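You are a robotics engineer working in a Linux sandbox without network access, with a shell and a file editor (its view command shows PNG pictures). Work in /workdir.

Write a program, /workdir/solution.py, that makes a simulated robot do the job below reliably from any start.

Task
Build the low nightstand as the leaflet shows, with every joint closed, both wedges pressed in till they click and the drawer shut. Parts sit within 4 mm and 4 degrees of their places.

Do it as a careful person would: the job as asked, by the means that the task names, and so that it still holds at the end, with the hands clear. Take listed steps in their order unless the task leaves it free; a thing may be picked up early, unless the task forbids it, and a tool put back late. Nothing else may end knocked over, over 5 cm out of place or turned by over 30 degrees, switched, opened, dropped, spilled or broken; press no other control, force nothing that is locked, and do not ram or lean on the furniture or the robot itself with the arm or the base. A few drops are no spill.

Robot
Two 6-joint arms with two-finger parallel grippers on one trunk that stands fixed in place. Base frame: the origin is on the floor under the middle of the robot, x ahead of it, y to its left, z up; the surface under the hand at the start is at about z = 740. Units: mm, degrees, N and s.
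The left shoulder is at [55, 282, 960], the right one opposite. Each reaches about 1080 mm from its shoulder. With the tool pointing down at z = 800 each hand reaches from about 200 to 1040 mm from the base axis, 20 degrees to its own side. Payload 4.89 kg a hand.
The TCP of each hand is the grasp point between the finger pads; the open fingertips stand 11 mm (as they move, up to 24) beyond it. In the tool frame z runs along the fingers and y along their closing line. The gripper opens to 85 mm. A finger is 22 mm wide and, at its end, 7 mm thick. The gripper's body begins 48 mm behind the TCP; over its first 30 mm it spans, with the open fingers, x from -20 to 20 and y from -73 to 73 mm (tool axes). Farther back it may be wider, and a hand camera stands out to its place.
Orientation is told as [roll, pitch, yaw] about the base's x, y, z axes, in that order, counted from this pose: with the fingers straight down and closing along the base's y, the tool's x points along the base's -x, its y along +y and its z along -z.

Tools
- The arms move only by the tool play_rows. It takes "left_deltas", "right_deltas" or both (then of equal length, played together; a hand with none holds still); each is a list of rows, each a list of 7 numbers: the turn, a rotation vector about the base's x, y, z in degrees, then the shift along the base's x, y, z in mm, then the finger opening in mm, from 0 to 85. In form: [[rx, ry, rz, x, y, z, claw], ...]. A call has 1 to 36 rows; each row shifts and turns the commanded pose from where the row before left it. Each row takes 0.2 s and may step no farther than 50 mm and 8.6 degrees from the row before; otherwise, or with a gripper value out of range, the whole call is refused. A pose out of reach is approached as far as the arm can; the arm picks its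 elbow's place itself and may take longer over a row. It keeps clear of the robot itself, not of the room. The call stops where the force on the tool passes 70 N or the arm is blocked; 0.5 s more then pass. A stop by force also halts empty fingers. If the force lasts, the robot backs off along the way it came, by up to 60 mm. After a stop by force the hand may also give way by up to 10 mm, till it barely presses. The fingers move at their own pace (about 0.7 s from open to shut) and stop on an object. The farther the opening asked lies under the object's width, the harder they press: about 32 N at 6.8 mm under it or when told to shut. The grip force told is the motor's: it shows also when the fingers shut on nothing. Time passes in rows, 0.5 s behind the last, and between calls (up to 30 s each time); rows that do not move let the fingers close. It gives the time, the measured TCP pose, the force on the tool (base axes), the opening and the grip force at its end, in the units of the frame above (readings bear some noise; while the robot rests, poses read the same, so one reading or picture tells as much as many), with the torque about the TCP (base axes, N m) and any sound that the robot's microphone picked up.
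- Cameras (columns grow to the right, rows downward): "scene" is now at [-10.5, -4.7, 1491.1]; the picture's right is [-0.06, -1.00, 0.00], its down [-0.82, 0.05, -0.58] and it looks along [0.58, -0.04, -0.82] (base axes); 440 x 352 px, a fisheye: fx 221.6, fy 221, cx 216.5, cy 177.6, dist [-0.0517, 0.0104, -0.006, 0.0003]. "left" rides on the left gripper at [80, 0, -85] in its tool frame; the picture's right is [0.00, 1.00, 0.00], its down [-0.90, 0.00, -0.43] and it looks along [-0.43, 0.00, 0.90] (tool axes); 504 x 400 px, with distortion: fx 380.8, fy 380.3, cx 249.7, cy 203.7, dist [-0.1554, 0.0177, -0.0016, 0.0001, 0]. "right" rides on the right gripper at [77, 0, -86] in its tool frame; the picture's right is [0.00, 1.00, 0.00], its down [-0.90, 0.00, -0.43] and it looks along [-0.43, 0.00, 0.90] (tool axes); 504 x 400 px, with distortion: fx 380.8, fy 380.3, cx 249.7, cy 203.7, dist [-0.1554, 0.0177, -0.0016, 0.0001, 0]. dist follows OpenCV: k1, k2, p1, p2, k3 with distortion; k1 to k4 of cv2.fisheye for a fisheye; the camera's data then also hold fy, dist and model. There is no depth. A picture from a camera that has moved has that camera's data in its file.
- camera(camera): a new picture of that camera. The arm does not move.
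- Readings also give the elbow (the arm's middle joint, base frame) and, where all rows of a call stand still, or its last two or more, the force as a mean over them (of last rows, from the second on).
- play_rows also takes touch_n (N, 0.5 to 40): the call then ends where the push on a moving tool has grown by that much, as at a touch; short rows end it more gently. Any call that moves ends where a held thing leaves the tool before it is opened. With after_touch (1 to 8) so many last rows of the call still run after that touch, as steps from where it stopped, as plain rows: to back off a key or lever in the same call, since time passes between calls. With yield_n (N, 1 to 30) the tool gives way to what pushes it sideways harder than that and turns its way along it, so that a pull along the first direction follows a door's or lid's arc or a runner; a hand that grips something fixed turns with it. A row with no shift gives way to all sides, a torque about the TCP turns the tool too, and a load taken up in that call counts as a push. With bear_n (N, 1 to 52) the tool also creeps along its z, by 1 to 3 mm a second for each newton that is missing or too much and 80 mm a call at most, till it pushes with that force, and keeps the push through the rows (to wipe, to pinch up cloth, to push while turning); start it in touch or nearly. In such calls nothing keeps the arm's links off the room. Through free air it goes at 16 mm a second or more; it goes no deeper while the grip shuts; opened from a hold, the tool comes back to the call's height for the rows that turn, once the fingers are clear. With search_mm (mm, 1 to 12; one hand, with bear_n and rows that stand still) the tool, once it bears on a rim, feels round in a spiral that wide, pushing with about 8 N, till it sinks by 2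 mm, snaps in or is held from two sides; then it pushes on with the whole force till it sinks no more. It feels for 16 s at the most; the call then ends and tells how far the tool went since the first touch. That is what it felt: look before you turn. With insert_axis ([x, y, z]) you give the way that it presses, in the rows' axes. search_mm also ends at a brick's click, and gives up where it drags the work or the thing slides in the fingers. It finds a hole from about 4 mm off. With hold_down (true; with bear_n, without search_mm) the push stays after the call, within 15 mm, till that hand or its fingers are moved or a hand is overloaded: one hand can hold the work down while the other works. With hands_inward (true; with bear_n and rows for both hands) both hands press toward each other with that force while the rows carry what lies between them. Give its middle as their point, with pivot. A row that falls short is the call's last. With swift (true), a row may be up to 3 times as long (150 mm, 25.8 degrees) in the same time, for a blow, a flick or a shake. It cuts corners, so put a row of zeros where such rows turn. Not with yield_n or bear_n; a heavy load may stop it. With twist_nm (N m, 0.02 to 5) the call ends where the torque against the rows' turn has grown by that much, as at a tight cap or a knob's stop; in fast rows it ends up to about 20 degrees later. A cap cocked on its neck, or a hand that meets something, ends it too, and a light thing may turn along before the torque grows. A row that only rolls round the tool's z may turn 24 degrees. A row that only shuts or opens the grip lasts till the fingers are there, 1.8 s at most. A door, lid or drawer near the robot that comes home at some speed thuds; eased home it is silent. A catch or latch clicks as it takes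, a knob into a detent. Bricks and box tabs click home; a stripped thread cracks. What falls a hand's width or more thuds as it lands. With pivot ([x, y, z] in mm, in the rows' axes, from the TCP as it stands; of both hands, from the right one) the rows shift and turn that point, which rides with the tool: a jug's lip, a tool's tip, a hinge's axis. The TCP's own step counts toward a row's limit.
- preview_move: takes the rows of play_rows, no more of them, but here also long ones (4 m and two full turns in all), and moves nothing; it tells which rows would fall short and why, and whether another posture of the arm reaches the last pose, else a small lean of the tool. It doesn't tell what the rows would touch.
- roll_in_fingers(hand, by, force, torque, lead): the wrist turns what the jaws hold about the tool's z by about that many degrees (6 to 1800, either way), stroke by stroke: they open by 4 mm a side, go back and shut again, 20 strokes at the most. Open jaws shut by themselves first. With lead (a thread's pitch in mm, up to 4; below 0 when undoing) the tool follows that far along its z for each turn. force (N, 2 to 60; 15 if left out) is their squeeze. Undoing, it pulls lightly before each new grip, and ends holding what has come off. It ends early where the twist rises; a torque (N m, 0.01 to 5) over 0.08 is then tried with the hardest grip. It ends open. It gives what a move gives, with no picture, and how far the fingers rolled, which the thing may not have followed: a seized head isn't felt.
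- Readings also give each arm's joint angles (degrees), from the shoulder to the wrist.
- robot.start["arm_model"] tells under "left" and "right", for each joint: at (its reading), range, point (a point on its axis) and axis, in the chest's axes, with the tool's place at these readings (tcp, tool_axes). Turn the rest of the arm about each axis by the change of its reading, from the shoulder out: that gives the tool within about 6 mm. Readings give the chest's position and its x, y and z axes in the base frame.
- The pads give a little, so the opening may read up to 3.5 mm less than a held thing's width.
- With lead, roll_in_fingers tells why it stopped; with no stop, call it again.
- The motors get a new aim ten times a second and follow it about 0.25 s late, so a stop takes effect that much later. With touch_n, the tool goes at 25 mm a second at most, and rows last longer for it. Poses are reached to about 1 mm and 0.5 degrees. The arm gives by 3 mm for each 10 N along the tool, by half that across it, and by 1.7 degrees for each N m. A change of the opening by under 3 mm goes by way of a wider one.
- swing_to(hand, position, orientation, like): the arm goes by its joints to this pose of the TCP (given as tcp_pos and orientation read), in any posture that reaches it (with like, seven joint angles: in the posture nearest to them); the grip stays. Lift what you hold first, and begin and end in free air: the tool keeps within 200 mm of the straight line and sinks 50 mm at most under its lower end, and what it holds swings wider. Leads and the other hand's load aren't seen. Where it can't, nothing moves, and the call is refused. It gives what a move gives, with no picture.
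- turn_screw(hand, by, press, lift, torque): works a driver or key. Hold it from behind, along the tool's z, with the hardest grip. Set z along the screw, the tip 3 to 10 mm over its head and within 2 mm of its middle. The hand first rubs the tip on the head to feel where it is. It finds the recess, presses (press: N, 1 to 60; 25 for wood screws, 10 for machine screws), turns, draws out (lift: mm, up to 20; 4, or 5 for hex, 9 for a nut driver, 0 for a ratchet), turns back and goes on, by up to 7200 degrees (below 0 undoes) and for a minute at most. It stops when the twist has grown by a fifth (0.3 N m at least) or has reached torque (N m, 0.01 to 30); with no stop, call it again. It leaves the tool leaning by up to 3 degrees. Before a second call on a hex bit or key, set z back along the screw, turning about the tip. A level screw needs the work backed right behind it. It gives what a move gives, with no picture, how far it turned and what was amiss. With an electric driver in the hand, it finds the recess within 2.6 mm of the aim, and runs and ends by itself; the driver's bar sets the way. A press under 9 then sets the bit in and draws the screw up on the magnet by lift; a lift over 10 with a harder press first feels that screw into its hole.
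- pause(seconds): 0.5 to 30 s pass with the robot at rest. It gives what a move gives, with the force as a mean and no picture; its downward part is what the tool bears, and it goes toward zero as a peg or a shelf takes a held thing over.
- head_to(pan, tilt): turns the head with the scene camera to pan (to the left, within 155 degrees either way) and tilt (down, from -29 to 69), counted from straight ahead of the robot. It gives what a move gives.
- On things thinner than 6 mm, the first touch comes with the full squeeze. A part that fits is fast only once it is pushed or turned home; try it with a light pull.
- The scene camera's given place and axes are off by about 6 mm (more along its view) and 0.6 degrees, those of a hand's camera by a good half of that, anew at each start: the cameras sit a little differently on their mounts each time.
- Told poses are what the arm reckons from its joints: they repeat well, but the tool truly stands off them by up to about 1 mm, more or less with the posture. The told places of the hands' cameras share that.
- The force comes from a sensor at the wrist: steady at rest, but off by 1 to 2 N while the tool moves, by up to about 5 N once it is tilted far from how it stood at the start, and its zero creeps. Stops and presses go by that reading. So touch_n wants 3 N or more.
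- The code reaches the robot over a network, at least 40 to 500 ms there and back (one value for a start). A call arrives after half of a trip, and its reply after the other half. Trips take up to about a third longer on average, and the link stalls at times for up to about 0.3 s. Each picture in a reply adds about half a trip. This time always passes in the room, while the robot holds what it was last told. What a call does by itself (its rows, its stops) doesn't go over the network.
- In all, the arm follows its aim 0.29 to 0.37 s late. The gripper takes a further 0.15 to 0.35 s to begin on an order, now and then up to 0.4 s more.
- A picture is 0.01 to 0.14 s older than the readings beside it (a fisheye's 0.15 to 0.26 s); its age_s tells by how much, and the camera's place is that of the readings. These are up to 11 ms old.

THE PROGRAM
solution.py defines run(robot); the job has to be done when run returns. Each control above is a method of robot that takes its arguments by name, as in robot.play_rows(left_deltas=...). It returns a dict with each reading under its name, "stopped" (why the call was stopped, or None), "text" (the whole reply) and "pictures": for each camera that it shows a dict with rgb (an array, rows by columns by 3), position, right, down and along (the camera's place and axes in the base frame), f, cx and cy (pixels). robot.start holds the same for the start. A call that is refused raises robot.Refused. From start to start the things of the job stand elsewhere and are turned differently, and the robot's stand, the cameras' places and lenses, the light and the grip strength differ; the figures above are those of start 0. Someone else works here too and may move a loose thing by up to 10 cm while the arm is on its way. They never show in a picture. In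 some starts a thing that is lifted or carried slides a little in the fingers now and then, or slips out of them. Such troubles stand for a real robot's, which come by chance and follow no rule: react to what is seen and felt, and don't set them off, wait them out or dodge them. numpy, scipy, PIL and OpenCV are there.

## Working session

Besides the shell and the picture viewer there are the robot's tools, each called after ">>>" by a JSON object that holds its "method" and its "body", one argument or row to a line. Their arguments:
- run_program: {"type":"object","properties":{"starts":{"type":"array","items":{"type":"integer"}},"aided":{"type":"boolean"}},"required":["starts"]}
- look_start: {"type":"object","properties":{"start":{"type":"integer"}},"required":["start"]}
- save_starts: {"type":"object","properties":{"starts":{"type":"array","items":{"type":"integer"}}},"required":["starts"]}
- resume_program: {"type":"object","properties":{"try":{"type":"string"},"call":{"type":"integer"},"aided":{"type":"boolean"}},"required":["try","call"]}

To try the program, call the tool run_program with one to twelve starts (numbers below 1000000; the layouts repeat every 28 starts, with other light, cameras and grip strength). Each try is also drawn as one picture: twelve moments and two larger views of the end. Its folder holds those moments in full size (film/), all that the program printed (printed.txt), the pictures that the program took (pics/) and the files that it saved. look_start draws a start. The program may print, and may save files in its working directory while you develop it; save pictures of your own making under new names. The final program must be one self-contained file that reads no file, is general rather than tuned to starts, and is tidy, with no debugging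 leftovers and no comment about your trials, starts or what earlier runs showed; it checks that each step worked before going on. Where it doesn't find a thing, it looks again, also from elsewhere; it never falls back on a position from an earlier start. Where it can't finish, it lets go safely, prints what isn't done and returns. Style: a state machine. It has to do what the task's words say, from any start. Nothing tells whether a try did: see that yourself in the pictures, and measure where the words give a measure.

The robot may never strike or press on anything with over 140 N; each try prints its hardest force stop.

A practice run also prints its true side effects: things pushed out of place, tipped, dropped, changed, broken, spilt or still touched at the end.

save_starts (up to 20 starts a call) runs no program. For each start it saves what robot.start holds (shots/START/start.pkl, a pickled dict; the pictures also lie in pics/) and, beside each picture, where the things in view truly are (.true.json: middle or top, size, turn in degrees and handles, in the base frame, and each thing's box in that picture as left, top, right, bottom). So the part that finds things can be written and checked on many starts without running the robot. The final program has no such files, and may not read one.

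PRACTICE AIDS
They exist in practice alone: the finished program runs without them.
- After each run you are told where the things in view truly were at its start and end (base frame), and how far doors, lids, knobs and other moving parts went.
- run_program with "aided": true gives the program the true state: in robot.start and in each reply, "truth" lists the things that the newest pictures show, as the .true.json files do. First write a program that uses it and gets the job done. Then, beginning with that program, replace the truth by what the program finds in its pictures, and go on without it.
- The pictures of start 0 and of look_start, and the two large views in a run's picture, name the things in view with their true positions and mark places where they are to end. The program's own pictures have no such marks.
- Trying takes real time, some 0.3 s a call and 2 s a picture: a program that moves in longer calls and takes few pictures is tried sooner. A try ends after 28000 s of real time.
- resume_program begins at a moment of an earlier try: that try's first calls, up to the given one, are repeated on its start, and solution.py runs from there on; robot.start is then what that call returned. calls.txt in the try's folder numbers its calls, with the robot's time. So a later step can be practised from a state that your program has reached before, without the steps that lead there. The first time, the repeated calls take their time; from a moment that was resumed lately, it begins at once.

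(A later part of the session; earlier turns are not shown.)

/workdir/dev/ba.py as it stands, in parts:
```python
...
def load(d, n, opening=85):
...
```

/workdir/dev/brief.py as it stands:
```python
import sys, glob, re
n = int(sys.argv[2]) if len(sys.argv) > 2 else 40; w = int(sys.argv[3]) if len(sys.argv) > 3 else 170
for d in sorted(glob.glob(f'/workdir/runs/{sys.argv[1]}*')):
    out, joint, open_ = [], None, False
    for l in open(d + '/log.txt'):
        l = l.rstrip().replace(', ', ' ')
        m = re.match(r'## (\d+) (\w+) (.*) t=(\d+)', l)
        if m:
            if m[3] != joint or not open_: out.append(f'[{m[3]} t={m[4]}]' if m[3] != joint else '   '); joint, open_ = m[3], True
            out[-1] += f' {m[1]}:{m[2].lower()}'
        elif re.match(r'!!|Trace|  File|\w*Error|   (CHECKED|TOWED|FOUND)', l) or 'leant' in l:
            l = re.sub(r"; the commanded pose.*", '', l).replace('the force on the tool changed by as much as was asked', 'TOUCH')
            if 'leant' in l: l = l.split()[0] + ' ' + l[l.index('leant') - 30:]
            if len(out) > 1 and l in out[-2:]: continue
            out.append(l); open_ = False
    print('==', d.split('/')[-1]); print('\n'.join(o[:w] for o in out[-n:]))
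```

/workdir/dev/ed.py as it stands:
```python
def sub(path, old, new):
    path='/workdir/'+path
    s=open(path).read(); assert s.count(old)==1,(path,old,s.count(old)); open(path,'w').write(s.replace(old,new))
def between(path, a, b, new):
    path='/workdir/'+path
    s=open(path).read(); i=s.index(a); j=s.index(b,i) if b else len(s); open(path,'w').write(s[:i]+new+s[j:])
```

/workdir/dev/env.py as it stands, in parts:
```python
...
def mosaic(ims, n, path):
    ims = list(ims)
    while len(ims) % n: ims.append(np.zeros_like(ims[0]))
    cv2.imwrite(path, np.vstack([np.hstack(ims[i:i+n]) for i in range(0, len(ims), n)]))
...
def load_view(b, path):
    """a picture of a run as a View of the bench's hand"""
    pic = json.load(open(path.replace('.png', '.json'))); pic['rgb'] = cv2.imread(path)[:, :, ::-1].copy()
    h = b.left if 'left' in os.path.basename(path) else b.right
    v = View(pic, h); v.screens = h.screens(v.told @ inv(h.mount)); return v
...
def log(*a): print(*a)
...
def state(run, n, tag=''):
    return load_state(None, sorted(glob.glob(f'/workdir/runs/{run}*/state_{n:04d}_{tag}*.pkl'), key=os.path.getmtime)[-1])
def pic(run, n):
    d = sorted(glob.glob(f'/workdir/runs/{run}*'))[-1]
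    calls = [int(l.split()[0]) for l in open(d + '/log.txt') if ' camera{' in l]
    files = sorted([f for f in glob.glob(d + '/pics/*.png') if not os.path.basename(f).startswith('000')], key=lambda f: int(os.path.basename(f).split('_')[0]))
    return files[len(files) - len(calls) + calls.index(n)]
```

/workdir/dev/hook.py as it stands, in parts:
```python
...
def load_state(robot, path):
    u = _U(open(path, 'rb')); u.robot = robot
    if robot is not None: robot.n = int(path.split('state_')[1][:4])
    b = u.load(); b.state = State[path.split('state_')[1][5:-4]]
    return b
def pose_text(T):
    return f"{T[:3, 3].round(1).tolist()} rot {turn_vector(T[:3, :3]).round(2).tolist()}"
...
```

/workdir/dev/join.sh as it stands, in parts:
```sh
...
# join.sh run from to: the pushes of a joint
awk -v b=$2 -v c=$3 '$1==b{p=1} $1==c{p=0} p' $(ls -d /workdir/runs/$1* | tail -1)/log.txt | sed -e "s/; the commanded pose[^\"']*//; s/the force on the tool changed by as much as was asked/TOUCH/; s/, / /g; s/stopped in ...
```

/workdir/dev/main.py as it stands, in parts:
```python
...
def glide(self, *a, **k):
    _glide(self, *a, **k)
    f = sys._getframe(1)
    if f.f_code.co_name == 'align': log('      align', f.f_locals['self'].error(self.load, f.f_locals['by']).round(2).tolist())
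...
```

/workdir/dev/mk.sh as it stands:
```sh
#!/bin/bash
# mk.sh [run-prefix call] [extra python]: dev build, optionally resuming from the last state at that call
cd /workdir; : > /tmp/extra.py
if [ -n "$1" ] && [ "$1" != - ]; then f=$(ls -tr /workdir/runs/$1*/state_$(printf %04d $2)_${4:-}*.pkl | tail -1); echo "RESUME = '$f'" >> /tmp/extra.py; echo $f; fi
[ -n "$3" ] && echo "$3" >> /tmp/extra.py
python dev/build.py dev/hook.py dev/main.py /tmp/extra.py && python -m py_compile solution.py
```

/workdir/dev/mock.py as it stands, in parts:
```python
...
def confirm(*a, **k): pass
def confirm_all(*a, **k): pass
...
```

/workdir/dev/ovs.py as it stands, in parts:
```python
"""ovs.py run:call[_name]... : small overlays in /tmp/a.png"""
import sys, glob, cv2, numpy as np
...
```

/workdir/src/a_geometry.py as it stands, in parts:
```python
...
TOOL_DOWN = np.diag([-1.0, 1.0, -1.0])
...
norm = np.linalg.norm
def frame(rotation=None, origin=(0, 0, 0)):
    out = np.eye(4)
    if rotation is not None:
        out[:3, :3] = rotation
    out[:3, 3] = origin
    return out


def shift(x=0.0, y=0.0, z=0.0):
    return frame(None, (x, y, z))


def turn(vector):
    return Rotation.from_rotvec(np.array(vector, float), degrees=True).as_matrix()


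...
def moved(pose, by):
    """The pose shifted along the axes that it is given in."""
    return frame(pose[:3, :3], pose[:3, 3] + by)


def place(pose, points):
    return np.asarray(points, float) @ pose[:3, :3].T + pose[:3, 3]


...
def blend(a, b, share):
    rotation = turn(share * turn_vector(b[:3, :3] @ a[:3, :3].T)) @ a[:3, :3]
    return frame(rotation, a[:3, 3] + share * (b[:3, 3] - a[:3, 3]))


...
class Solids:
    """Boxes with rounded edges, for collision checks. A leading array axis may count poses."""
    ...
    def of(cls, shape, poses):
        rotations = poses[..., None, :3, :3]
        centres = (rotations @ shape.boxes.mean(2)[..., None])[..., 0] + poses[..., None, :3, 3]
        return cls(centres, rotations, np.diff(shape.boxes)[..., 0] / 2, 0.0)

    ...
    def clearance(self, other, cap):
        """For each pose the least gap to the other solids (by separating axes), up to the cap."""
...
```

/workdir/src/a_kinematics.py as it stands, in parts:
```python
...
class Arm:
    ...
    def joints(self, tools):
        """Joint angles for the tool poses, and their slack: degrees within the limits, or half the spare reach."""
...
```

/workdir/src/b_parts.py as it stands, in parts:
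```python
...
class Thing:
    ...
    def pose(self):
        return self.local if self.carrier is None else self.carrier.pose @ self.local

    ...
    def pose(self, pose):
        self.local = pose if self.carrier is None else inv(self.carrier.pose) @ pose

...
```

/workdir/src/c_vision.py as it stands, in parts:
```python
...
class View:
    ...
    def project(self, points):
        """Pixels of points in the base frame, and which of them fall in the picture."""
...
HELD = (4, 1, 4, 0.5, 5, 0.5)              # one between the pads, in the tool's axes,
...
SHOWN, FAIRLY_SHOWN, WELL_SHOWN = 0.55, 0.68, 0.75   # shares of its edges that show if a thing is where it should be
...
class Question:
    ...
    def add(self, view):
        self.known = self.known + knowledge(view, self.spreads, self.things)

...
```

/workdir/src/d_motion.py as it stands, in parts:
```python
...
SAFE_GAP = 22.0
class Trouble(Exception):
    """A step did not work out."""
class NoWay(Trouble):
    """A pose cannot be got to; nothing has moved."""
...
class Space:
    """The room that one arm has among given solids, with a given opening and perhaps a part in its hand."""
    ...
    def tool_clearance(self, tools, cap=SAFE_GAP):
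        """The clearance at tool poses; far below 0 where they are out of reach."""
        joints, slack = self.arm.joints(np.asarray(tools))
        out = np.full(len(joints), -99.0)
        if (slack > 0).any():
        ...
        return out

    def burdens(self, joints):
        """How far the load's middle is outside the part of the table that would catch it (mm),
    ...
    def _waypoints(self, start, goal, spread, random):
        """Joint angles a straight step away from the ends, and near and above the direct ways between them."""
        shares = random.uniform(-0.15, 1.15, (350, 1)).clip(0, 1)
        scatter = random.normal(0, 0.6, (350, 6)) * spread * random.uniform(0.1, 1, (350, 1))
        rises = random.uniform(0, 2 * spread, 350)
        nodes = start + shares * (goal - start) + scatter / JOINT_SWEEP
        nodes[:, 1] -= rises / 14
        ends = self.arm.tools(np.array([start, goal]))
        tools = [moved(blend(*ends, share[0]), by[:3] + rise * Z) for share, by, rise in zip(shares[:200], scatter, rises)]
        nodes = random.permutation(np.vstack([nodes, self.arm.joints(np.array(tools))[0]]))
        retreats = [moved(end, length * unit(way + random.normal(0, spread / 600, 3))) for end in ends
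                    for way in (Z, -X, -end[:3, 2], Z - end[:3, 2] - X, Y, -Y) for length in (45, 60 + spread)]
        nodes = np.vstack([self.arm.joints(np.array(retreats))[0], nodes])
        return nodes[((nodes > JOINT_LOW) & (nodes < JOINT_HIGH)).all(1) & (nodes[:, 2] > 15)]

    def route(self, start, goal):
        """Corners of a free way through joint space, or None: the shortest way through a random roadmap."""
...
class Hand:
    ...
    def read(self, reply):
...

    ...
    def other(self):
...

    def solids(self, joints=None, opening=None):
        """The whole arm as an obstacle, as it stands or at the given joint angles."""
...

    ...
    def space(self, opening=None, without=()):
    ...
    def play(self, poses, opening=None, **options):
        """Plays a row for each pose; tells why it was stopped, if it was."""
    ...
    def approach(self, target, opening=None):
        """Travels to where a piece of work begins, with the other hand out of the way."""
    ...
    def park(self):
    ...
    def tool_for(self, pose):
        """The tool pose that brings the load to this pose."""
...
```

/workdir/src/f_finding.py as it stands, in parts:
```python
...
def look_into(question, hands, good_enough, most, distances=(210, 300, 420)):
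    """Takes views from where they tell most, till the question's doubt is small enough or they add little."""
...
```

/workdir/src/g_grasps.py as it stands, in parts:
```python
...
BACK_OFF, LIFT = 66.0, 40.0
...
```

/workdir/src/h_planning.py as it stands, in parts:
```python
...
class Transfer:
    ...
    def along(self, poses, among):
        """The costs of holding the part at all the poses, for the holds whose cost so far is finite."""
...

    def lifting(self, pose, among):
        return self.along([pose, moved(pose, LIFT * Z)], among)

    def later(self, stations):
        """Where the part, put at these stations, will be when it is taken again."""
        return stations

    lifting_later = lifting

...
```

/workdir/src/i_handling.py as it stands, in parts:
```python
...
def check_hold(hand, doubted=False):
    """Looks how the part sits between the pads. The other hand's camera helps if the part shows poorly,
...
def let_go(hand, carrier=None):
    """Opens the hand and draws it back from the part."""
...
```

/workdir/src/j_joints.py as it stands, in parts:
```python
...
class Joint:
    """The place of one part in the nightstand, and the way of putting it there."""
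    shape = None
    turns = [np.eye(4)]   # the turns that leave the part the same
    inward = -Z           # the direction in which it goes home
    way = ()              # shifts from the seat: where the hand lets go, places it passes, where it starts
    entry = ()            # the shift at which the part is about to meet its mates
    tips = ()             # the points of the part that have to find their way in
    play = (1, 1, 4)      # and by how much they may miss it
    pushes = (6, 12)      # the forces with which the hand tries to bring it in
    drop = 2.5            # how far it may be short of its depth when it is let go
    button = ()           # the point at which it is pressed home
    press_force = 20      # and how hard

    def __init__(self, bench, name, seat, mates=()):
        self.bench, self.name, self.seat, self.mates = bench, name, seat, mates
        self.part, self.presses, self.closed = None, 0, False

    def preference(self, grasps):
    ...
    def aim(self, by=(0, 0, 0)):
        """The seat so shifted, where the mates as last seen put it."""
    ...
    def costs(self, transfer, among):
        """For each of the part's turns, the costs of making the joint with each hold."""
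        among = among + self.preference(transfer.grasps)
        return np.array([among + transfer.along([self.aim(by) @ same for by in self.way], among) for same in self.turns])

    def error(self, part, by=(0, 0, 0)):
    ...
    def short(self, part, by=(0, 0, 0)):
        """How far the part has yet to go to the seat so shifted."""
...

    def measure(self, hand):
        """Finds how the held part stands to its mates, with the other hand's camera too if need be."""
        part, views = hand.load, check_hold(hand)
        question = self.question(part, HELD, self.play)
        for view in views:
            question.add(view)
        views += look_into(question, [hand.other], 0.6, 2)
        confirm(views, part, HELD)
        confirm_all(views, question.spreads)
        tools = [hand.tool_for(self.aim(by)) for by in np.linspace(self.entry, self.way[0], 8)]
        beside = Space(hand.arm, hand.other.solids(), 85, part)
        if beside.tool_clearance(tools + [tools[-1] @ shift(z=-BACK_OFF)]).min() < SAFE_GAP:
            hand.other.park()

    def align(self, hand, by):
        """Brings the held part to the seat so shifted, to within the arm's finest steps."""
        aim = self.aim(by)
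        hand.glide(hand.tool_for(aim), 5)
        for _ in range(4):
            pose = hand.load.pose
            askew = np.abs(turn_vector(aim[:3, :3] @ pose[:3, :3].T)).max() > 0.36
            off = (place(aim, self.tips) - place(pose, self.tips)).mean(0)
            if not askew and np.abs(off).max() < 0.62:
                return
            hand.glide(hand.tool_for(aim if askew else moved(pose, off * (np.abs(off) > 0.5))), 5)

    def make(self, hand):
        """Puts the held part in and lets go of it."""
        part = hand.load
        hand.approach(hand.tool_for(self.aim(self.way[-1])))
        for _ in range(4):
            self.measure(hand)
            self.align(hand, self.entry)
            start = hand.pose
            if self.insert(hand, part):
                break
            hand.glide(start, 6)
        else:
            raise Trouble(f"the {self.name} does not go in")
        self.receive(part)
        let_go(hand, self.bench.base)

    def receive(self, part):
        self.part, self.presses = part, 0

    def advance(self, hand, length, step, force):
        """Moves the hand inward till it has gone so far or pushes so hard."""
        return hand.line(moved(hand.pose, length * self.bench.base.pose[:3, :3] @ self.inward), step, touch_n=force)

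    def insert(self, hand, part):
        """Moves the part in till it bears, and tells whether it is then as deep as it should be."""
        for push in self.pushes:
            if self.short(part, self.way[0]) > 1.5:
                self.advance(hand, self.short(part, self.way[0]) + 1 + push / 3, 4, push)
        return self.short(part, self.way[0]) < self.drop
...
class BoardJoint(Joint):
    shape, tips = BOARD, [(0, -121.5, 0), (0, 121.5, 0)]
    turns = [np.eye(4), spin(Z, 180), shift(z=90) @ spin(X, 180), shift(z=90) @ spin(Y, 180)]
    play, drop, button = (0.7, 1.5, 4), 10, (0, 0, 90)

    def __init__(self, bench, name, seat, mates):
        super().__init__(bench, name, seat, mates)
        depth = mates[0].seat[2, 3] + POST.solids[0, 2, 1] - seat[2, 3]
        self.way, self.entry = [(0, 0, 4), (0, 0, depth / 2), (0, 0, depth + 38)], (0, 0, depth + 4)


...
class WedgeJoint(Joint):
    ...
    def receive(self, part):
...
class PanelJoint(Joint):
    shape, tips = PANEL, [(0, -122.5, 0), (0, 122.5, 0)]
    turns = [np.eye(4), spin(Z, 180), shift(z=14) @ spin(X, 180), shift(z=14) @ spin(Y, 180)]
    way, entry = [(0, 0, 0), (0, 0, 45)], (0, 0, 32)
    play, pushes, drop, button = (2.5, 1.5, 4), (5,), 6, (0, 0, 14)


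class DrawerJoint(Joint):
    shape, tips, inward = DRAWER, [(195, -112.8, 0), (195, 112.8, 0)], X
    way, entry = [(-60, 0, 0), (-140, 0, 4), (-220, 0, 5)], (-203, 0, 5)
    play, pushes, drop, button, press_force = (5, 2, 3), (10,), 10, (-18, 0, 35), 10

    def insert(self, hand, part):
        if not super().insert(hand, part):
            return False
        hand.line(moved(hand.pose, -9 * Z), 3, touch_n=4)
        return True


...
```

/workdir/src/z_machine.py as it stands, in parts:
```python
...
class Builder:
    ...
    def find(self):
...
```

```bash
cd /workdir; cat > /tmp/e.py <<'E'
exec(open('/workdir/dev/ed.py').read())
between('src/j_joints.py', '''    def measure(self, hand):''', '''    def align(self''', '''    def measure(self, hand):
        """Finds how the held part stands to its mates, with the other hand's camera too if need be."""
        part, views = hand.load, check_hold(hand)
        question = self.question(part, HELD, self.play)
        for view in views:
            question.add(view)
        views += look_into(question, [hand.other], 0.7, 2)
        confirm(views, part, HELD, enough=WELL_SHOWN)
        confirm_all(views, question.spreads)
        tools = [hand.tool_for(self.aim(by)) for by in np.linspace(self.entry, self.way[0], 8)]
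        if Space(hand.arm, self.bench.solids([part]), part.clamped).tool_clearance(tools).min() < -1:
            raise NoWay(f"the {part.name} has shifted too far in the {hand.side} hand")
        beside = Space(hand.arm, hand.other.solids(), 85, part)
        if beside.tool_clearance(tools + [tools[-1] @ shift(z=-BACK_OFF)]).min() < SAFE_GAP:
            hand.other.park()

''')
between('src/j_joints.py', '''    def make(self, hand):''', '''    def receive(self''', '''    def make(self, hand):
        """Puts the held part in and lets go of it."""
        part = hand.load
        hand.approach(hand.tool_for(self.aim(self.way[-1])))
        for _ in range(3):
            self.measure(hand)
            self.align(hand, self.entry)
            start = hand.pose
            if self.feel_way_in(hand, part) and self.insert(hand, part):
                break
            hand.glide(start, 6)
        else:
            raise Trouble(f"the {self.name} does not go in")
        self.receive(part)
        let_go(hand, self.bench.base)

    def feel_way_in(self, hand, part):
        """Tries gently whether the part enters where it stands, or else a little beside that."""
        start, axes = hand.pose, self.bench.base.pose[:3, :3]
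        for probe in ((0, 0, 0), *self.probes):
            if any(probe):
                hand.play([moved(hand.pose, -3 * axes @ self.inward), moved(start, axes @ (probe + self.inward))])
            self.advance(hand, self.lead + self.short(part, self.entry), 1.3, 4)
            if self.short(part, self.entry) < 2.5 - self.lead:
                return True
        return False

''')
sub('src/j_joints.py', '''    pushes = (6, 12)      # the forces with which the hand tries to bring it in
''', '''    lead = 10             # how far from the entry it has surely found its way
    probes = [(1.4 * x, 1.4 * y, 0) for x, y in ((1, 0), (-1, 0), (0, 1), (0, -1), (1, 1), (-1, -1), (1, -1), (-1, 1))]
    pushes = (8, 16)      # the forces with which the hand tries to bring it in
''')
sub('src/j_joints.py', '''    play, drop, button = (0.7, 1.5, 4), 10, (0, 0, 90)
''', '''    play, drop, button = (0.7, 1.5, 4), 10, (0, 0, 90)
    probes = [(1.1, 0, 0), (-1.1, 0, 0), (0, 2, 0), (0, -2, 0), (2, 0, 0), (-2, 0, 0)]
''')
sub('src/j_joints.py', '''    play, pushes, drop, button = (2.5, 1.5, 4), (5,), 6, (0, 0, 14)
''', '''    play, pushes, drop, button = (2.5, 1.5, 4), (5,), 6, (0, 0, 14)
    probes = [(0, 2, 0), (0, -2, 0), (3, 0, 0), (-3, 0, 0)]
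''')
sub('src/j_joints.py', '''    play, pushes, drop, button, press_force = (5, 2, 3), (10,), 10, (-18, 0, 35), 10
''', '''    play, pushes, drop, button, press_force = (5, 2, 3), (10,), 10, (-18, 0, 35), 10
    lead, probes = 20, [(0, 0, 3), (0, 2, 0), (0, -2, 0), (0, 0, -3)]
''')
E
python /tmp/e.py; cat dev/mock.py; cat > /tmp/t.py <<'E'
exec(open('/workdir/dev/env.py').read())
B = state('028_start2', 206); h = B.bench.right
T = frame(Rotation.from_euler('xyz', [0.4, -70.8, -26.0], degrees=True).as_matrix() @ TOOL_DOWN, np.array([1038.1, -224.7, 852.4]) + h.bias)
for t in B.bench.furniture + B.bench.things:
    g = Space(h.arm, Solids.of(t.shape, t.pose), 34).tool_clearance([T])[0]
    if g < 20: print(t.name, g)
E
python /tmp/t.py
```

```text
"""mock.py run-prefix [call tag]: the state machine with perfect seeing and moving, to test the planning"""
exec(open('/workdir/dev/env.py').read())
import traceback
V = int(os.environ.get('V', 0))
def _play(self, poses, opening=None, **o):
    if opening is not None:
        self.opening = opening; f = sys._getframe(2)
        self.width = f.f_locals['width'] if opening == 0 and f.f_code.co_name == 'take' else opening
    q, s = self.arm.joints(np.array(poses))
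    if s.min() < -2.4: print('   UNREACHED', sys._getframe(2).f_code.co_name, sys._getframe(3).f_code.co_name, s.min())
    self.pose, self.joints = poses[-1], q[-1]; STATS['rows'] += len(poses) + 5
    if self.load:
        STATS['carry'] += (len(poses) + 5) / 5
    return 'touch' if o.get('touch_n') and sys._getframe(2).f_code.co_name in ('slide', 'set_down') else None
Hand.play = _play
def _look(self):
    STATS['looks'] += 1; v = self.view_from(self.pose); v.hand = self; return v
Hand.look = _look
def confirm(*a, **k): pass
def confirm_all(*a, **k): pass
def fit(*a, **k): pass
def _insert(self, hand, part):
    hand.play([hand.tool_for(self.aim(self.way[0]))]); return True
def _inspect(self):
    self.part.local = self.seat if self.presses or self.shape not in (WEDGE, DRAWER) else shift(*self.way[0]) @ self.seat
    self.bench.clicks += self.presses
for c in [Joint] + Joint.__subclasses__():
    c.insert = _insert; c.inspect = _inspect
_th = towing_hold
def towing_hold(b, p, path):
    r = _th(b, p, path)
    if V: print('   tow', r[0].side, r[1][:3, 3].round(), r[1][:3, 2], r[1][:3, 0], r[2], len(r[3]), pose_text(r[3][-1]))
    return r
def simulate(B):
    global STATS
    STATS = collections.Counter(); out = []; t00 = time.process_time()
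    B.bench.robot = None
    upgrade(B)
    for n in range(250):
        s = B.state; t0 = time.process_time()
        if s.name in ('END', 'LEAVE') or len(B.troubles) > 2: break
        B.advance()
        if s.name in ('SLIDE', 'PICK_UP', 'SET_DOWN', 'HAND_OVER', 'JOIN', 'TOW', 'PRESS', 'RECOVER'):
            out.append({'SLIDE': 'slide' + str(B.step.by[:2].round().tolist()) if s.name == 'SLIDE' else '', 'PICK_UP': 'P' + 'LR'[B.step.hold[0]] if s.name == 'PICK_UP' else '', 'SET_DOWN': 'down', 'HAND_OVER': 'over', 'JOIN': f'[{B.joint.name}]', 'TOW': 'TOW', 'PRESS': 'press', 'RECOVER': '!!'}[s.name])
        if V and s.name == 'PLAN' and hasattr(B.step, 'hold'):
            g = B.grasps; i = B.step.hold[1]
            print(B.joint.name, B.state.name, 'hand', B.step.hold[0], 'w', g.widths[i], 'cover %.2f' % g.covers[i], g.poses[i][:3, 3].round(), g.poses[i][:3, 2], 'station', None if B.step.station is None else place(B.step.station, B.part.shape.centroid).round(), '%.1fs' % (time.process_time() - t0))
    print(' '.join(out), B.state.name, B.joint and B.joint.name, dict(STATS), '%.0fs' % (time.process_time() - t00), flush=True)
    return B
if __name__ == '__main__':
    for run in sys.argv[1:]:
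        if ':' in run:
            run, n, tag = run.split(':')
            f = sorted(glob.glob(f'/workdir/runs/{run}*/state_{int(n):04d}_{tag}*.pkl'))[-1]
        else: f = f'/workdir/dev/lay/state_{int(run):04d}_CHOOSE.pkl'
        print(run, end=': ')
        try:
            B = load_state(None, f); B.troubles = []; B.path = None
            B = simulate(B)
            os.chdir('/tmp'); B.grasps = None
            with open(f'/tmp/mock{run}_state_0000_CHOOSE.pkl', 'wb') as fh: _P(fh).dump(B)
        except Exception: print(traceback.format_exc()[-900:])
table 18.237579177667413
backdrop 18.237579177667413
base -14.185677080432946
wedge block 18.237579177667413
left side arm 18.237579177667413
right side arm 18.237579177667413
post 18.237579177667413
post -0.7278923200798779
top panel 18.237579177667413
drawer 18.237579177667413
back board 18.237579177667413
back board 18.237579177667413
back board 18.237579177667413
wedge 18.237579177667413
wedge 16.690368379671597
rack 18.237579177667413
```

```bash
cd /workdir; sed -i 's/    c.insert = _insert; c.inspect = _inspect/    c.insert = _insert; c.inspect = _inspect/' dev/mock.py; time V=1 python dev/mock.py 028_start0:202:CHOOSE 2>&1 | cut -c1-260 | tail -42; dev/mk.sh 028_start0 202 "def until(b): return len(b.troubles) > 4" CHOOSE
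```

```text
028_start0: lowest back board PICK_UP hand 0 w 8.0 cover 1.00 [ 0. 87. 76.] [-0.   -0.97 -0.26] station [817.   1. 904.] 5.7s
lowest back board HAND_OVER hand 0 w 8.0 cover 1.00 [-0. 87. 76.] [ 0.   -0.97 -0.26] station [783. -99. 885.] 1.2s
lowest back board JOIN hand 1 w 8.0 cover 0.97 [ -0. -56.  78.] [-0.   -0.26 -0.97] station None 0.6s
middle back board PICK_UP hand 0 w 8.0 cover 1.00 [ 0. 95. 74.] [-0.   -0.71 -0.71] station [855.  56. 951.] 7.4s
middle back board HAND_OVER hand 0 w 8.0 cover 1.00 [ 0. 95. 74.] [-0.   -0.71 -0.71] station [ 803.  142. 1023.] 1.7s
middle back board JOIN hand 1 w 8.0 cover 1.00 [ 0. -0. 51.] [ 0. -0. -1.] station None 0.6s
top back board PICK_UP hand 0 w 8.0 cover 1.00 [ 0. 99. 76.] [-0.   -0.97 -0.26] station [ 796.  139. 1049.] 2.8s
top back board HAND_OVER hand 0 w 8.0 cover 1.00 [-0. 99. 76.] [ 0.   -0.97 -0.26] station [ 897.   87. 1013.] 3.5s
top back board JOIN hand 1 w 8.0 cover 1.00 [ 0. -0. 51.] [-0. -0. -1.] station None 1.0s
left side arm PICK_UP hand 1 w 38.0 cover 0.32 [-103.  -27.    9.] [-0.26  0.97  0.  ] station [ 742. -649.  756.] 4.7s
left side arm SET_DOWN hand 1 w 38.0 cover 0.32 [-103.  -27.    9.] [-0.26  0.97  0.  ] station [ 742. -649.  756.] 2.5s
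left side arm PICK_UP hand 1 w 38.0 cover 0.35 [-119.  -25.    9.] [0.5  0.87 0.  ] station None 0.2s
left side arm JOIN hand 1 w 38.0 cover 0.35 [-119.  -25.    9.] [ 0.5   0.87 -0.  ] station None 0.1s
right side arm PICK_UP hand 1 w 38.0 cover 0.32 [-109.   27.    9.] [-0.26 -0.97 -0.  ] station [ 865. -613.  796.] 5.9s
right side arm SET_DOWN hand 1 w 38.0 cover 0.32 [-109.   27.    9.] [-0.26 -0.97  0.  ] station [ 875. -643.  796.] 3.2s
right side arm PICK_UP hand 1 w 26.0 cover 0.69 [-113.   -4.   26.] [-0. -0. -1.] station None 0.4s
right side arm JOIN hand 1 w 26.0 cover 0.69 [-113.   -4.   26.] [-0.  0. -1.] station None 0.1s
left wedge PICK_UP hand 1 w 6.0 cover 0.27 [ 0.  8. 44.] [-0.   -0.5  -0.87] station None 1.3s
left wedge JOIN hand 1 w 6.0 cover 0.27 [-0.  8. 44.] [-0.   -0.5  -0.87] station None 0.6s
right wedge PICK_UP hand 1 w 6.0 cover 0.22 [ 0. 17. 42.] [-0.   -0.71 -0.71] station None 1.7s
right wedge JOIN hand 1 w 6.0 cover 0.22 [ 0. 17. 42.] [-0.   -0.71 -0.71] station None 0.9s
top panel PICK_UP hand 0 w 14.0 cover 1.00 [-95.  -4.   7.] [0.97 0.26 0.  ] station None 1.5s
top panel JOIN hand 0 w 14.0 cover 1.00 [-95.  -4.   7.] [0.97 0.26 0.  ] station None 0.5s
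drawer PICK_UP hand 0 w 18.0 cover 1.00 [-9.  1. 77.] [ 0.    0.5  -0.87] station None 0.9s
drawer JOIN hand 0 w 18.0 cover 1.00 [-9.  1. 77.] [-0.    0.5  -0.87] station None 0.0s
JOIN: the left hand has no free way
drawer JOIN hand 0 w 18.0 cover 1.00 [-9.  1. 77.] [-0.    0.5  -0.87] station None 0.0s
JOIN: the left hand has no free way
drawer SET_DOWN hand 0 w 18.0 cover 1.00 [-9.  1. 77.] [-0.    0.5  -0.87] station [875. 436. 774.] 2.5s
SET_DOWN: the left hand has no free way
PL over [lowest back board] PL over [middle back board] PL over [top back board] PR down PR [left side arm] PR down PR [right side arm] PR [left wedge] press PR [right wedge] press PL [top panel] PL [drawer] !! [drawer] !! down RECOVER drawer {'rows': 3266, 'l
/workdir/runs/028_start0/state_0202_CHOOSE.pkl
real	1m39.228s
user	1m34.002s
sys	0m5.160s
```

```bash
cd /workdir; cat > /tmp/t.py <<'E'
exec(open('/workdir/dev/env.py').read())
B = load_state(None, '/tmp/mock028_start0_state_0000_CHOOSE.pkl'); h = B.bench.left; j = B.joint
print(pose_text(h.load.pose), h.joints, B.bench.right.pose[:3, 3])
for same in j.turns:
    T = h.tool_for(j.aim(j.way[-1])); q, s = h.arm.joints(T[None]); print(pose_text(j.aim(j.way[-1])), q, s)
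sp = h.space(); q0 = h.arm.joints(h.pose[None])[0]
qs = np.linspace(q0[0], q[0], 12); print(sp.clearance(qs), sp.burdens(qs).T)
for t in B.bench.furniture + B.bench.things:
    if t is not h.load:
        g = Space(h.arm, Solids.of(t.shape, t.pose), 18, h.load).clearance(qs)
        if g.min() < 15: print(t.name, g.round())
print(sp.twist)
E
python /tmp/t.py
```

```text
[929.3, 491.0, 780.0] rot [-0.0, 0.0, -96.84] [-17.36  50.16  72.57 150.51  78.18 158.74] [ 480. -600. 1130.]
[787.8, 13.8, 980.0] rot [0.0, -0.0, -85.29] [[  23.29   35.45   67.05  129.51  103.58 -155.28]] [17.72]
[ 18.68 -23.65 -33.91 -39.48 -13.36   9.07  22.    22.    22.    22.    22.    22.  ] [[0.   0.   0.   0.   0.   0.   0.   0.   0.   0.   0.   0.  ]
 [0.45 0.45 0.45 0.67 0.91 1.05 1.05 0.91 0.67 0.45 0.45 0.45]]
table [ 22.  -3. -34. -39. -13.  22.  22.  22.  22.  22.  22.  22.]
rack [ 19. -24. -14.   6.   4.   9.  22.  22.  22.  22.  22.  22.]
[-0.    1.21 -0.1 ]
```

```bash
cd /workdir; cat > /tmp/e.py <<'E'
exec(open('/workdir/dev/ed.py').read())
sub('src/d_motion.py', '''        tools = [moved(blend(*ends, share[0]), by[:3] + rise * Z) for share, by, rise in zip(shares[:200], scatter, rises)]
''', '''        rounds = random.choice([-360, 360], 200) * (abs(goal[5] - start[5]) > 180)
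        tools = [moved(blend(*ends, share), by[:3] + rise * Z) for (share,), by, rise in zip(shares[:200], scatter, rises)]
        tools = [frame(turn(Z * share * around) @ tool[:3, :3], tool[:3, 3]) for tool, (share,), around in zip(tools, shares, rounds)]
''')
sub('src/h_planning.py', '''    def lifting(self, pose, among):
        return self.along([pose, moved(pose, LIFT * Z)], among)
''', '''    def lifting(self, pose, among):
        return self.along([pose, moved(pose, LIFT * Z)], among)

    def rolling(self, pose):
        """The costs of holds in which the wrist has to roll the long way round to bring the part to a pose."""
        rolls = [[hand.arm.joints(end @ self.grasps.poses)[0][:, 5] for hand in self.bench.hands] for end in (self.part.pose, pose)]
        return (np.abs(np.subtract(*rolls)) > 190) * (0.3 + norm(self.grasps.twists, axis=1))
''')
sub('src/j_joints.py', '''        return np.array([among + transfer.along([self.aim(by) @ same for by in self.way], among) for same in self.turns])''',
'''        return np.array([among + transfer.along([self.aim(by) @ same for by in self.way], among)
                         + transfer.rolling(self.aim() @ same) for same in self.turns])''')
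E
python /tmp/e.py; cat >> /tmp/t.py <<'E'
t0 = time.time(); r = sp.route(q0[0], q[0]); print(r, time.time() - t0)
E
python /tmp/t.py | tail -9; dev/mk.sh 028_start0 202 "def until(b): return len(b.troubles) > 4" CHOOSE
```

```text
table [ 22.  -3. -34. -39. -13.  22.  22.  22.  22.  22.  22.  22.]
rack [ 19. -24. -14.   6.   4.   9.  22.  22.  22.  22.  22.  22.]
[-0.    1.21 -0.1 ]
[[ -17.36   50.16   72.57  150.51   78.18  158.74]
 [ -17.96   51.86   51.95  131.47   77.9   158.19]
 [ -15.04   59.38   30.72   67.9    69.29   40.92]
 [  23.54   44.08   43.33  100.33  117.31 -116.57]
 [  22.45   36.7    55.16  111.94  112.77 -133.38]
 [  23.29   35.45   67.05  129.51  103.58 -155.28]] 4.799284934997559
/workdir/runs/028_start0/state_0202_CHOOSE.pkl
```

>>> {"method": "resume_program", "body": {
  "try": "028_start0",
  "call": 202,
  "aided": true
}}

```text
start 0: the program ran to its end; ended at 1407 s after 292 calls; force stops 0; side effects: low wedge is still touched; picture: runs/030_start0/film.png
truly, at the start (base frame, mm): nightstand base middle [954.0, -114.0, 759.0], turned -86.0 degrees; grooved post middle [923.0, -309.0, 755.0], turned -90.0 degrees; left side arm middle [781.0, -579.0, 765.0], turned 148.0 degrees; grooved post middle [899.0, -381.0, 755.0], turned -89.0 degrees; right side arm middle [951.0, -552.0, 765.0], turned 29.0 degrees; back board middle [900.0, 97.0, 791.0], turned 0.0 degrees; back board middle [900.0, 147.0, 791.0], turned 0.0 degrees; back board middle [900.0, 197.0, 791.0], turned 0.0 degrees; lugged top panel middle [900.0, 247.0, 861.0], turned 0.0 degrees; oak-fronted drawer box middle [919.0, 404.0, 790.0], turned 173.0 degrees; walnut wedge middle [753.0, -80.0, 765.0], turned -90.0 degrees; walnut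 wedge middle [753.0, -140.0, 765.0], turned -90.0 degrees
truly, at the end (base frame, mm): nightstand base middle [815.0, -311.0, 759.0], turned -175.0 degrees; grooved post middle [692.0, -430.0, 910.0], turned 5.0 degrees; left side arm middle [940.0, -307.0, 1021.0], turned -175.0 degrees; grooved post middle [957.0, -408.0, 910.0], turned -175.0 degrees; right side arm middle [692.0, -327.0, 1021.0], turned -175.0 degrees; back board middle [824.0, -420.0, 823.0], turned -175.0 degrees; back board middle [824.0, -419.0, 913.0], turned -175.0 degrees; back board middle [824.0, -417.0, 1002.0], turned 5.0 degrees; lugged top panel middle [900.0, 247.0, 861.0], turned 0.0 degrees; walnut wedge middle [956.0, -406.0, 1109.0], turned 5.0 degrees
CHECK: the left wedge does not sit as it should
PICK_UP: the wedge is not where it was
JOIN: the wedge is not where it was
JOIN: the wedge is not where it was
JOIN: the wedge is not where it was
calls 494 t 1406.6 made 7
```

```bash
cd /workdir; python dev/brief.py 030 40 200
```

```text
== 030_start0
[lowest back board t=0] 202:pick_up 209:hand_over 223:join 238:check
   CHECKED lowest back board CHOOSE [[0.4 1.1 -1.4] [0.2 1.1 -1.0]] [-0.4  1.6 -1.8  0.1 -0.4  0. ]
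[middle back board t=700] 244:pick_up 253:hand_over 266:join 280:check
   CHECKED middle back board CHOOSE [[1.1 2.6 -0.2] [0.7 2.6 -0.5]] [ 0.5  2.9 -0.8 -0.1 -0.5  0.1]
[top back board t=836] 286:pick_up 295:hand_over 310:join 322:check
   CHECKED top back board CHOOSE [[0.8 0.5 -0.9] [0.2 0.5 -1.0]] [ 0.3  1.1 -1.  -0.  -0.2  0.1]
[left side arm t=966] 328:pick_up 334:set_down 342:pick_up 348:join 363:check
   CHECKED left side arm CHOOSE [[-0.4 0.3 -0.2]] [-4.3  1.   0.9  0.1 -0.8  0. ]
[right side arm t=1076] 367:pick_up 373:set_down 380:pick_up 386:join 398:check
   CHECKED right side arm CHOOSE [[0.0 -0.0 0.2]] [-3.1  0.6  0.7  0.4 -0.9 -0.1]
[left wedge t=1179] 404:pick_up 412:join 426:check
   CHECKED left wedge PRESS [[0.3 -0.5 3.2]] [-3.   0.3  4.  -1.2 -1.  -0.2]
    432:press 438:check
   CHECKED left wedge PRESS [[-0.8 -0.4 1.6]] [-4.7  0.8  1.8 -1.1  0.7  0.8]
    444:press 451:check
   CHECKED left wedge PRESS [[-1.0 -0.8 1.7]] [-4.9  0.4  1.6 -1.5  1.2  0.5]
    457:press 464:check
!! TROUBLE 470 CHECK the left wedge does not sit as it should
    470:find 470:pick_up
!! TROUBLE 479 PICK_UP the wedge is not where it was
    479:find 479:join
!! TROUBLE 484 JOIN the wedge is not where it was
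    484:find 484:join
!! TROUBLE 489 JOIN the wedge is not where it was
    489:find 489:join
!! TROUBLE 494 JOIN the wedge is not where it was
```

```bash
cd /workdir; awk '$1==412{p=1} $1==470{p=0} p' runs/030*/log.txt | sed -e "s/; the commanded pose[^\"']*//; s/the force on the tool changed by as much as was asked/TOUCH/; s/, / /g; s/stopped in row//; s/(right hand)//; s/(left hand)//; s/{'touch_n': /T/; s/ t=[0-9.]*//; s/'s line as far along as the tool got//" | grep -E "^[0-9]* T|CHECKED|ALL wedge|click" | cut -c1-200; grep -ci click runs/030*/log.txt
```

```text
   ALL wedge 3 n=54 share=0.50 moved [ 0.1  0.1 -0.2  0.1 -0.9 -0. ] mine-true [-0.3 -0.0 0.9] tilt 0
423 T4} Rx9 d=[0.0 0.0 -10.4] c=0 -> [951.5 -405.8 1111.2] [0.2 -30.0 4.8] F[-0.2 0.5 1.8] M[-0.02 0.09 -0.03] w=6.1 g=30.7 
424 T6} Rx2 d=[0.0 0.0 -6.1] c=0 -> [951.3 -406.0 1105.9] [0.2 -30.0 4.8] F[-0.5 0.7 2.8] M[-0.09 0.04 -0.05] w=6.1 g=30.7 
   ALL wedge 3 n=92 share=0.85 moved [-0.1  0.2 -0.1 -0.5 -0.  -0.2] mine-true [-0.5 -0.5 1.0] tilt 1
   CHECKED left wedge PRESS [[0.3 -0.5 3.2]] [-3.   0.3  4.  -1.2 -1.  -0.2]
435 T12} Rx7 d=[26.6 -2.3 -59.3] c=0 -> [948.2 -404.1 1132.9] [-24.0 -1.2 81.6] F[-0.4 0.9 2.1] M[-0.07 0.05 -0.05] w=0.0 g=26.1 
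436 T40} Rx10 d=[0.0 0.0 -36.8] c=0 -> [947.1 -403.9 1118.0] [-25.7 -1.1 81.6] F[-0.4 0.5 34.0] M[-0.18 -0.11 -0.08] w=0.0 g=25.1 ['heard: snap']
438 T12} Rx5 d=[-27.1 2.7 60.1] c=0 -> [921.3 -401.9 1175.8] [-24.0 -1.2 81.6] F[0.0 0.5 1.0] M[-0.01 0.06 -0.04] w=0.0 g=25.8 
   ALL wedge 3 n=60 share=0.75 moved [-0.  -0.  -0.  -0.5  0.3  0.4] mine-true [-0.2 0.7 -0.2] tilt 1
   CHECKED left wedge PRESS [[-0.8 -0.4 1.6]] [-4.7  0.8  1.8 -1.1  0.7  0.8]
448 T12} Rx7 d=[27.0 -2.8 -59.9] c=0 -> [948.8 -403.5 1130.1] [-24.1 -0.8 81.1] F[-0.4 1.2 2.0] M[-0.1 0.06 -0.05] w=0.0 g=25.3 
449 T40} Rx9 d=[0.0 0.0 -35.0] c=0 -> [947.5 -403.5 1118.1] [-25.9 -0.7 81.2] F[0.3 0.0 34.5] M[-0.14 -0.17 -0.05] w=0.0 g=25.5 
451 T12} Rx5 d=[-27.1 3.3 60.1] c=0 -> [922.1 -400.1 1174.9] [-24.1 -0.8 81.1] F[-0.2 0.4 1.6] M[-0.01 0.07 -0.04] w=0.0 g=25.7 
   ALL wedge 3 n=61 share=0.77 moved [-0.  -0.  -0.1 -0.8  0.6  0.2] mine-true [-0.5 0.7 -0.4] tilt 1
   CHECKED left wedge PRESS [[-1.0 -0.8 1.7]] [-4.9  0.4  1.6 -1.5  1.2  0.5]
461 T12} Rx7 d=[26.2 -2.7 -60.2] c=0 -> [948.0 -403.8 1130.3] [-23.9 -0.9 81.3] F[-0.5 0.3 1.6] M[0.01 0.04 -0.02] w=0.0 g=25.9 
462 T40} Rx9 d=[0.0 0.0 -35.3] c=0 -> [946.9 -404.2 1118.0] [-25.8 -0.8 81.3] F[0.4 0.1 36.1] M[-0.13 -0.13 -0.06] w=0.0 g=25.8 
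464 T12} Rx5 d=[-27.0 3.2 60.1] c=0 -> [921.1 -401.8 1175.1] [-23.9 -0.9 81.3] F[-0.1 1.0 1.2] M[-0.08 0.05 -0.07] w=0.0 g=25.8 
0
```

View /workdir/runs/030_start0/film.png

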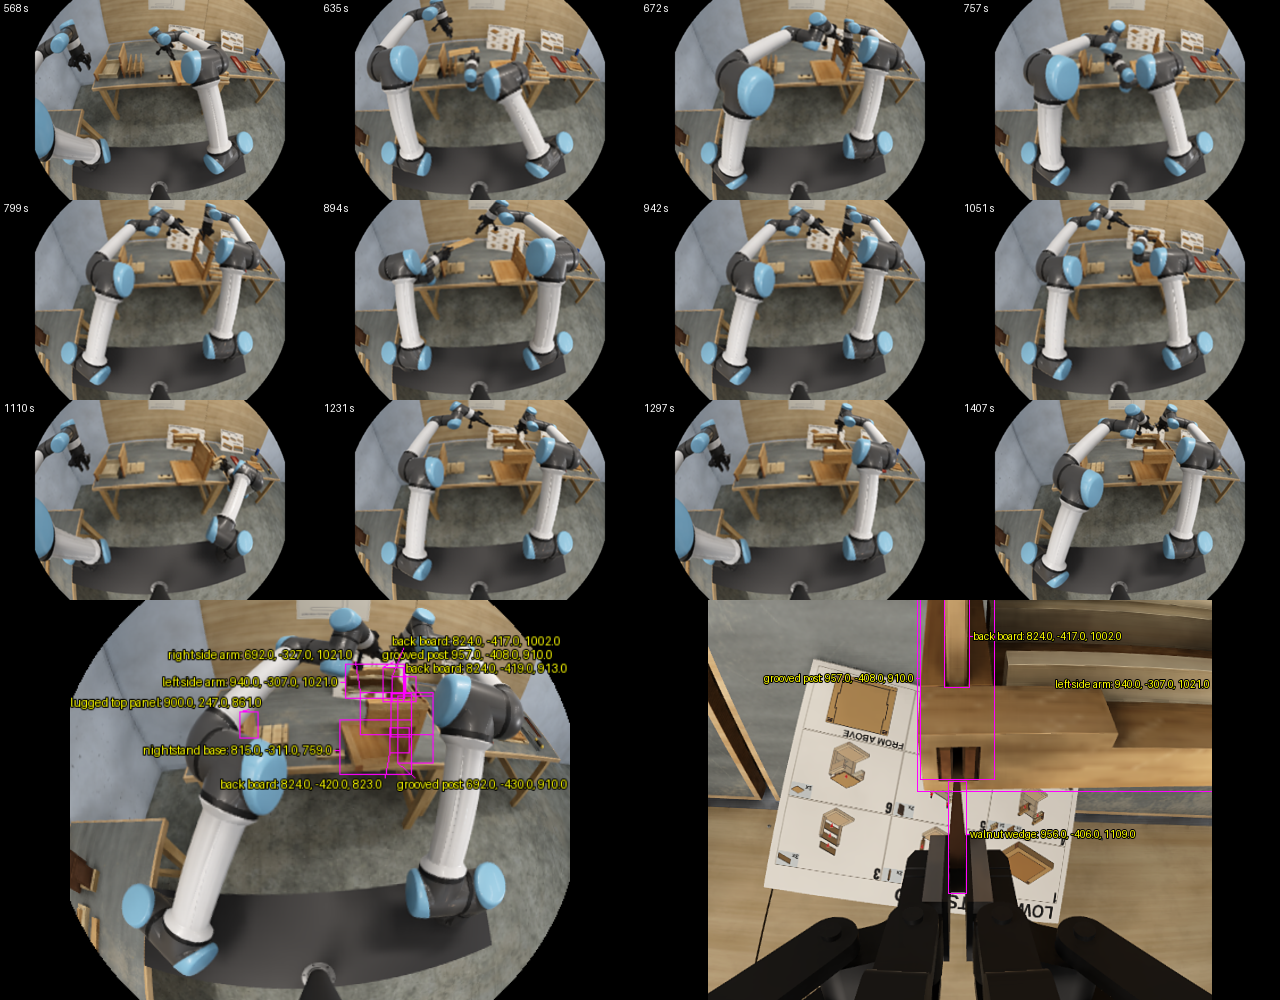

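```bash
cd /workdir; grep -oh "heard: [a-z ,]*" runs/*/log.txt | sort | uniq -c; cat shots/0/pics/*.true.json 2>/dev/null | python -c "
import sys,re; s=sys.stdin.read(); i=s.find('wedge'); print(s[i-30:i+260].replace('\n','').replace('  ',''))"; cat > /tmp/t.py <<'E'
exec(open('/workdir/dev/env.py').read())
ims = []
for n0, calls in ((412, (414, 416, 418)), (426, (426+1, 429, 431))):
    pass
L = [l for l in open(glob.glob('/workdir/runs/030*/log.txt')[0]) if ' camera{' in l and 404 < int(l.split()[0]) < 432]
B = state('030', 412, 'JOIN'); b = B.bench; w = B.part
print([l.split()[0] + l.split()[-1] for l in L])
aim = B.joint.aim(B.joint.way[-1])
for l in L:
    n = int(l.split()[0]); v = load_view(b, pic('030', n))
    c = place(aim, w.shape.middle) if n > 412 else np.array([753, -80, 770 + 40 * (n > 408)])
    if n > 424: c = c - 26 * Z
    p = v.project(c[None])[0][0].astype(int); im = np.pad(v.rgb[:, :, ::-1], ((80, 80), (80, 80), (0, 0)))[p[1] + 20:p[1] + 140, p[0] + 20:p[0] + 140][::-1, ::-1]
    if im.shape[:2] == (120, 120): ims.append(cv2.putText(cv2.resize(im, None, fx=3, fy=3, interpolation=cv2.INTER_CUBIC), str(n), (5, 20), 0, .7, (0, 255, 255), 2))
mosaic(ims, 5, '/tmp/a.png')
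E
python /tmp/t.py
```

```text
      1 heard: pop
      1 heard: snap
 421, 426]}, {"name": "walnut wedge", "centre": [753.0, -80.0, 765.0], "size": [19.0, 6.0, 34.0], "yaw": -90.0, "tilt": 0, "foot_top_z": [748.0, 782.0], "box": [-13, 261, 9, 275]}, {"name": "walnut wedge", "centre": [753.0, -140.0, 765.0], "size": [19.0, 6.0, 34.0], "yaw": -90.0, "tilt": 0
["406'right'}", "410'right'}", "412'left'}", "416'right'}", "418'left'}", "420'left'}", "427'right'}", "430'right'}"]
```

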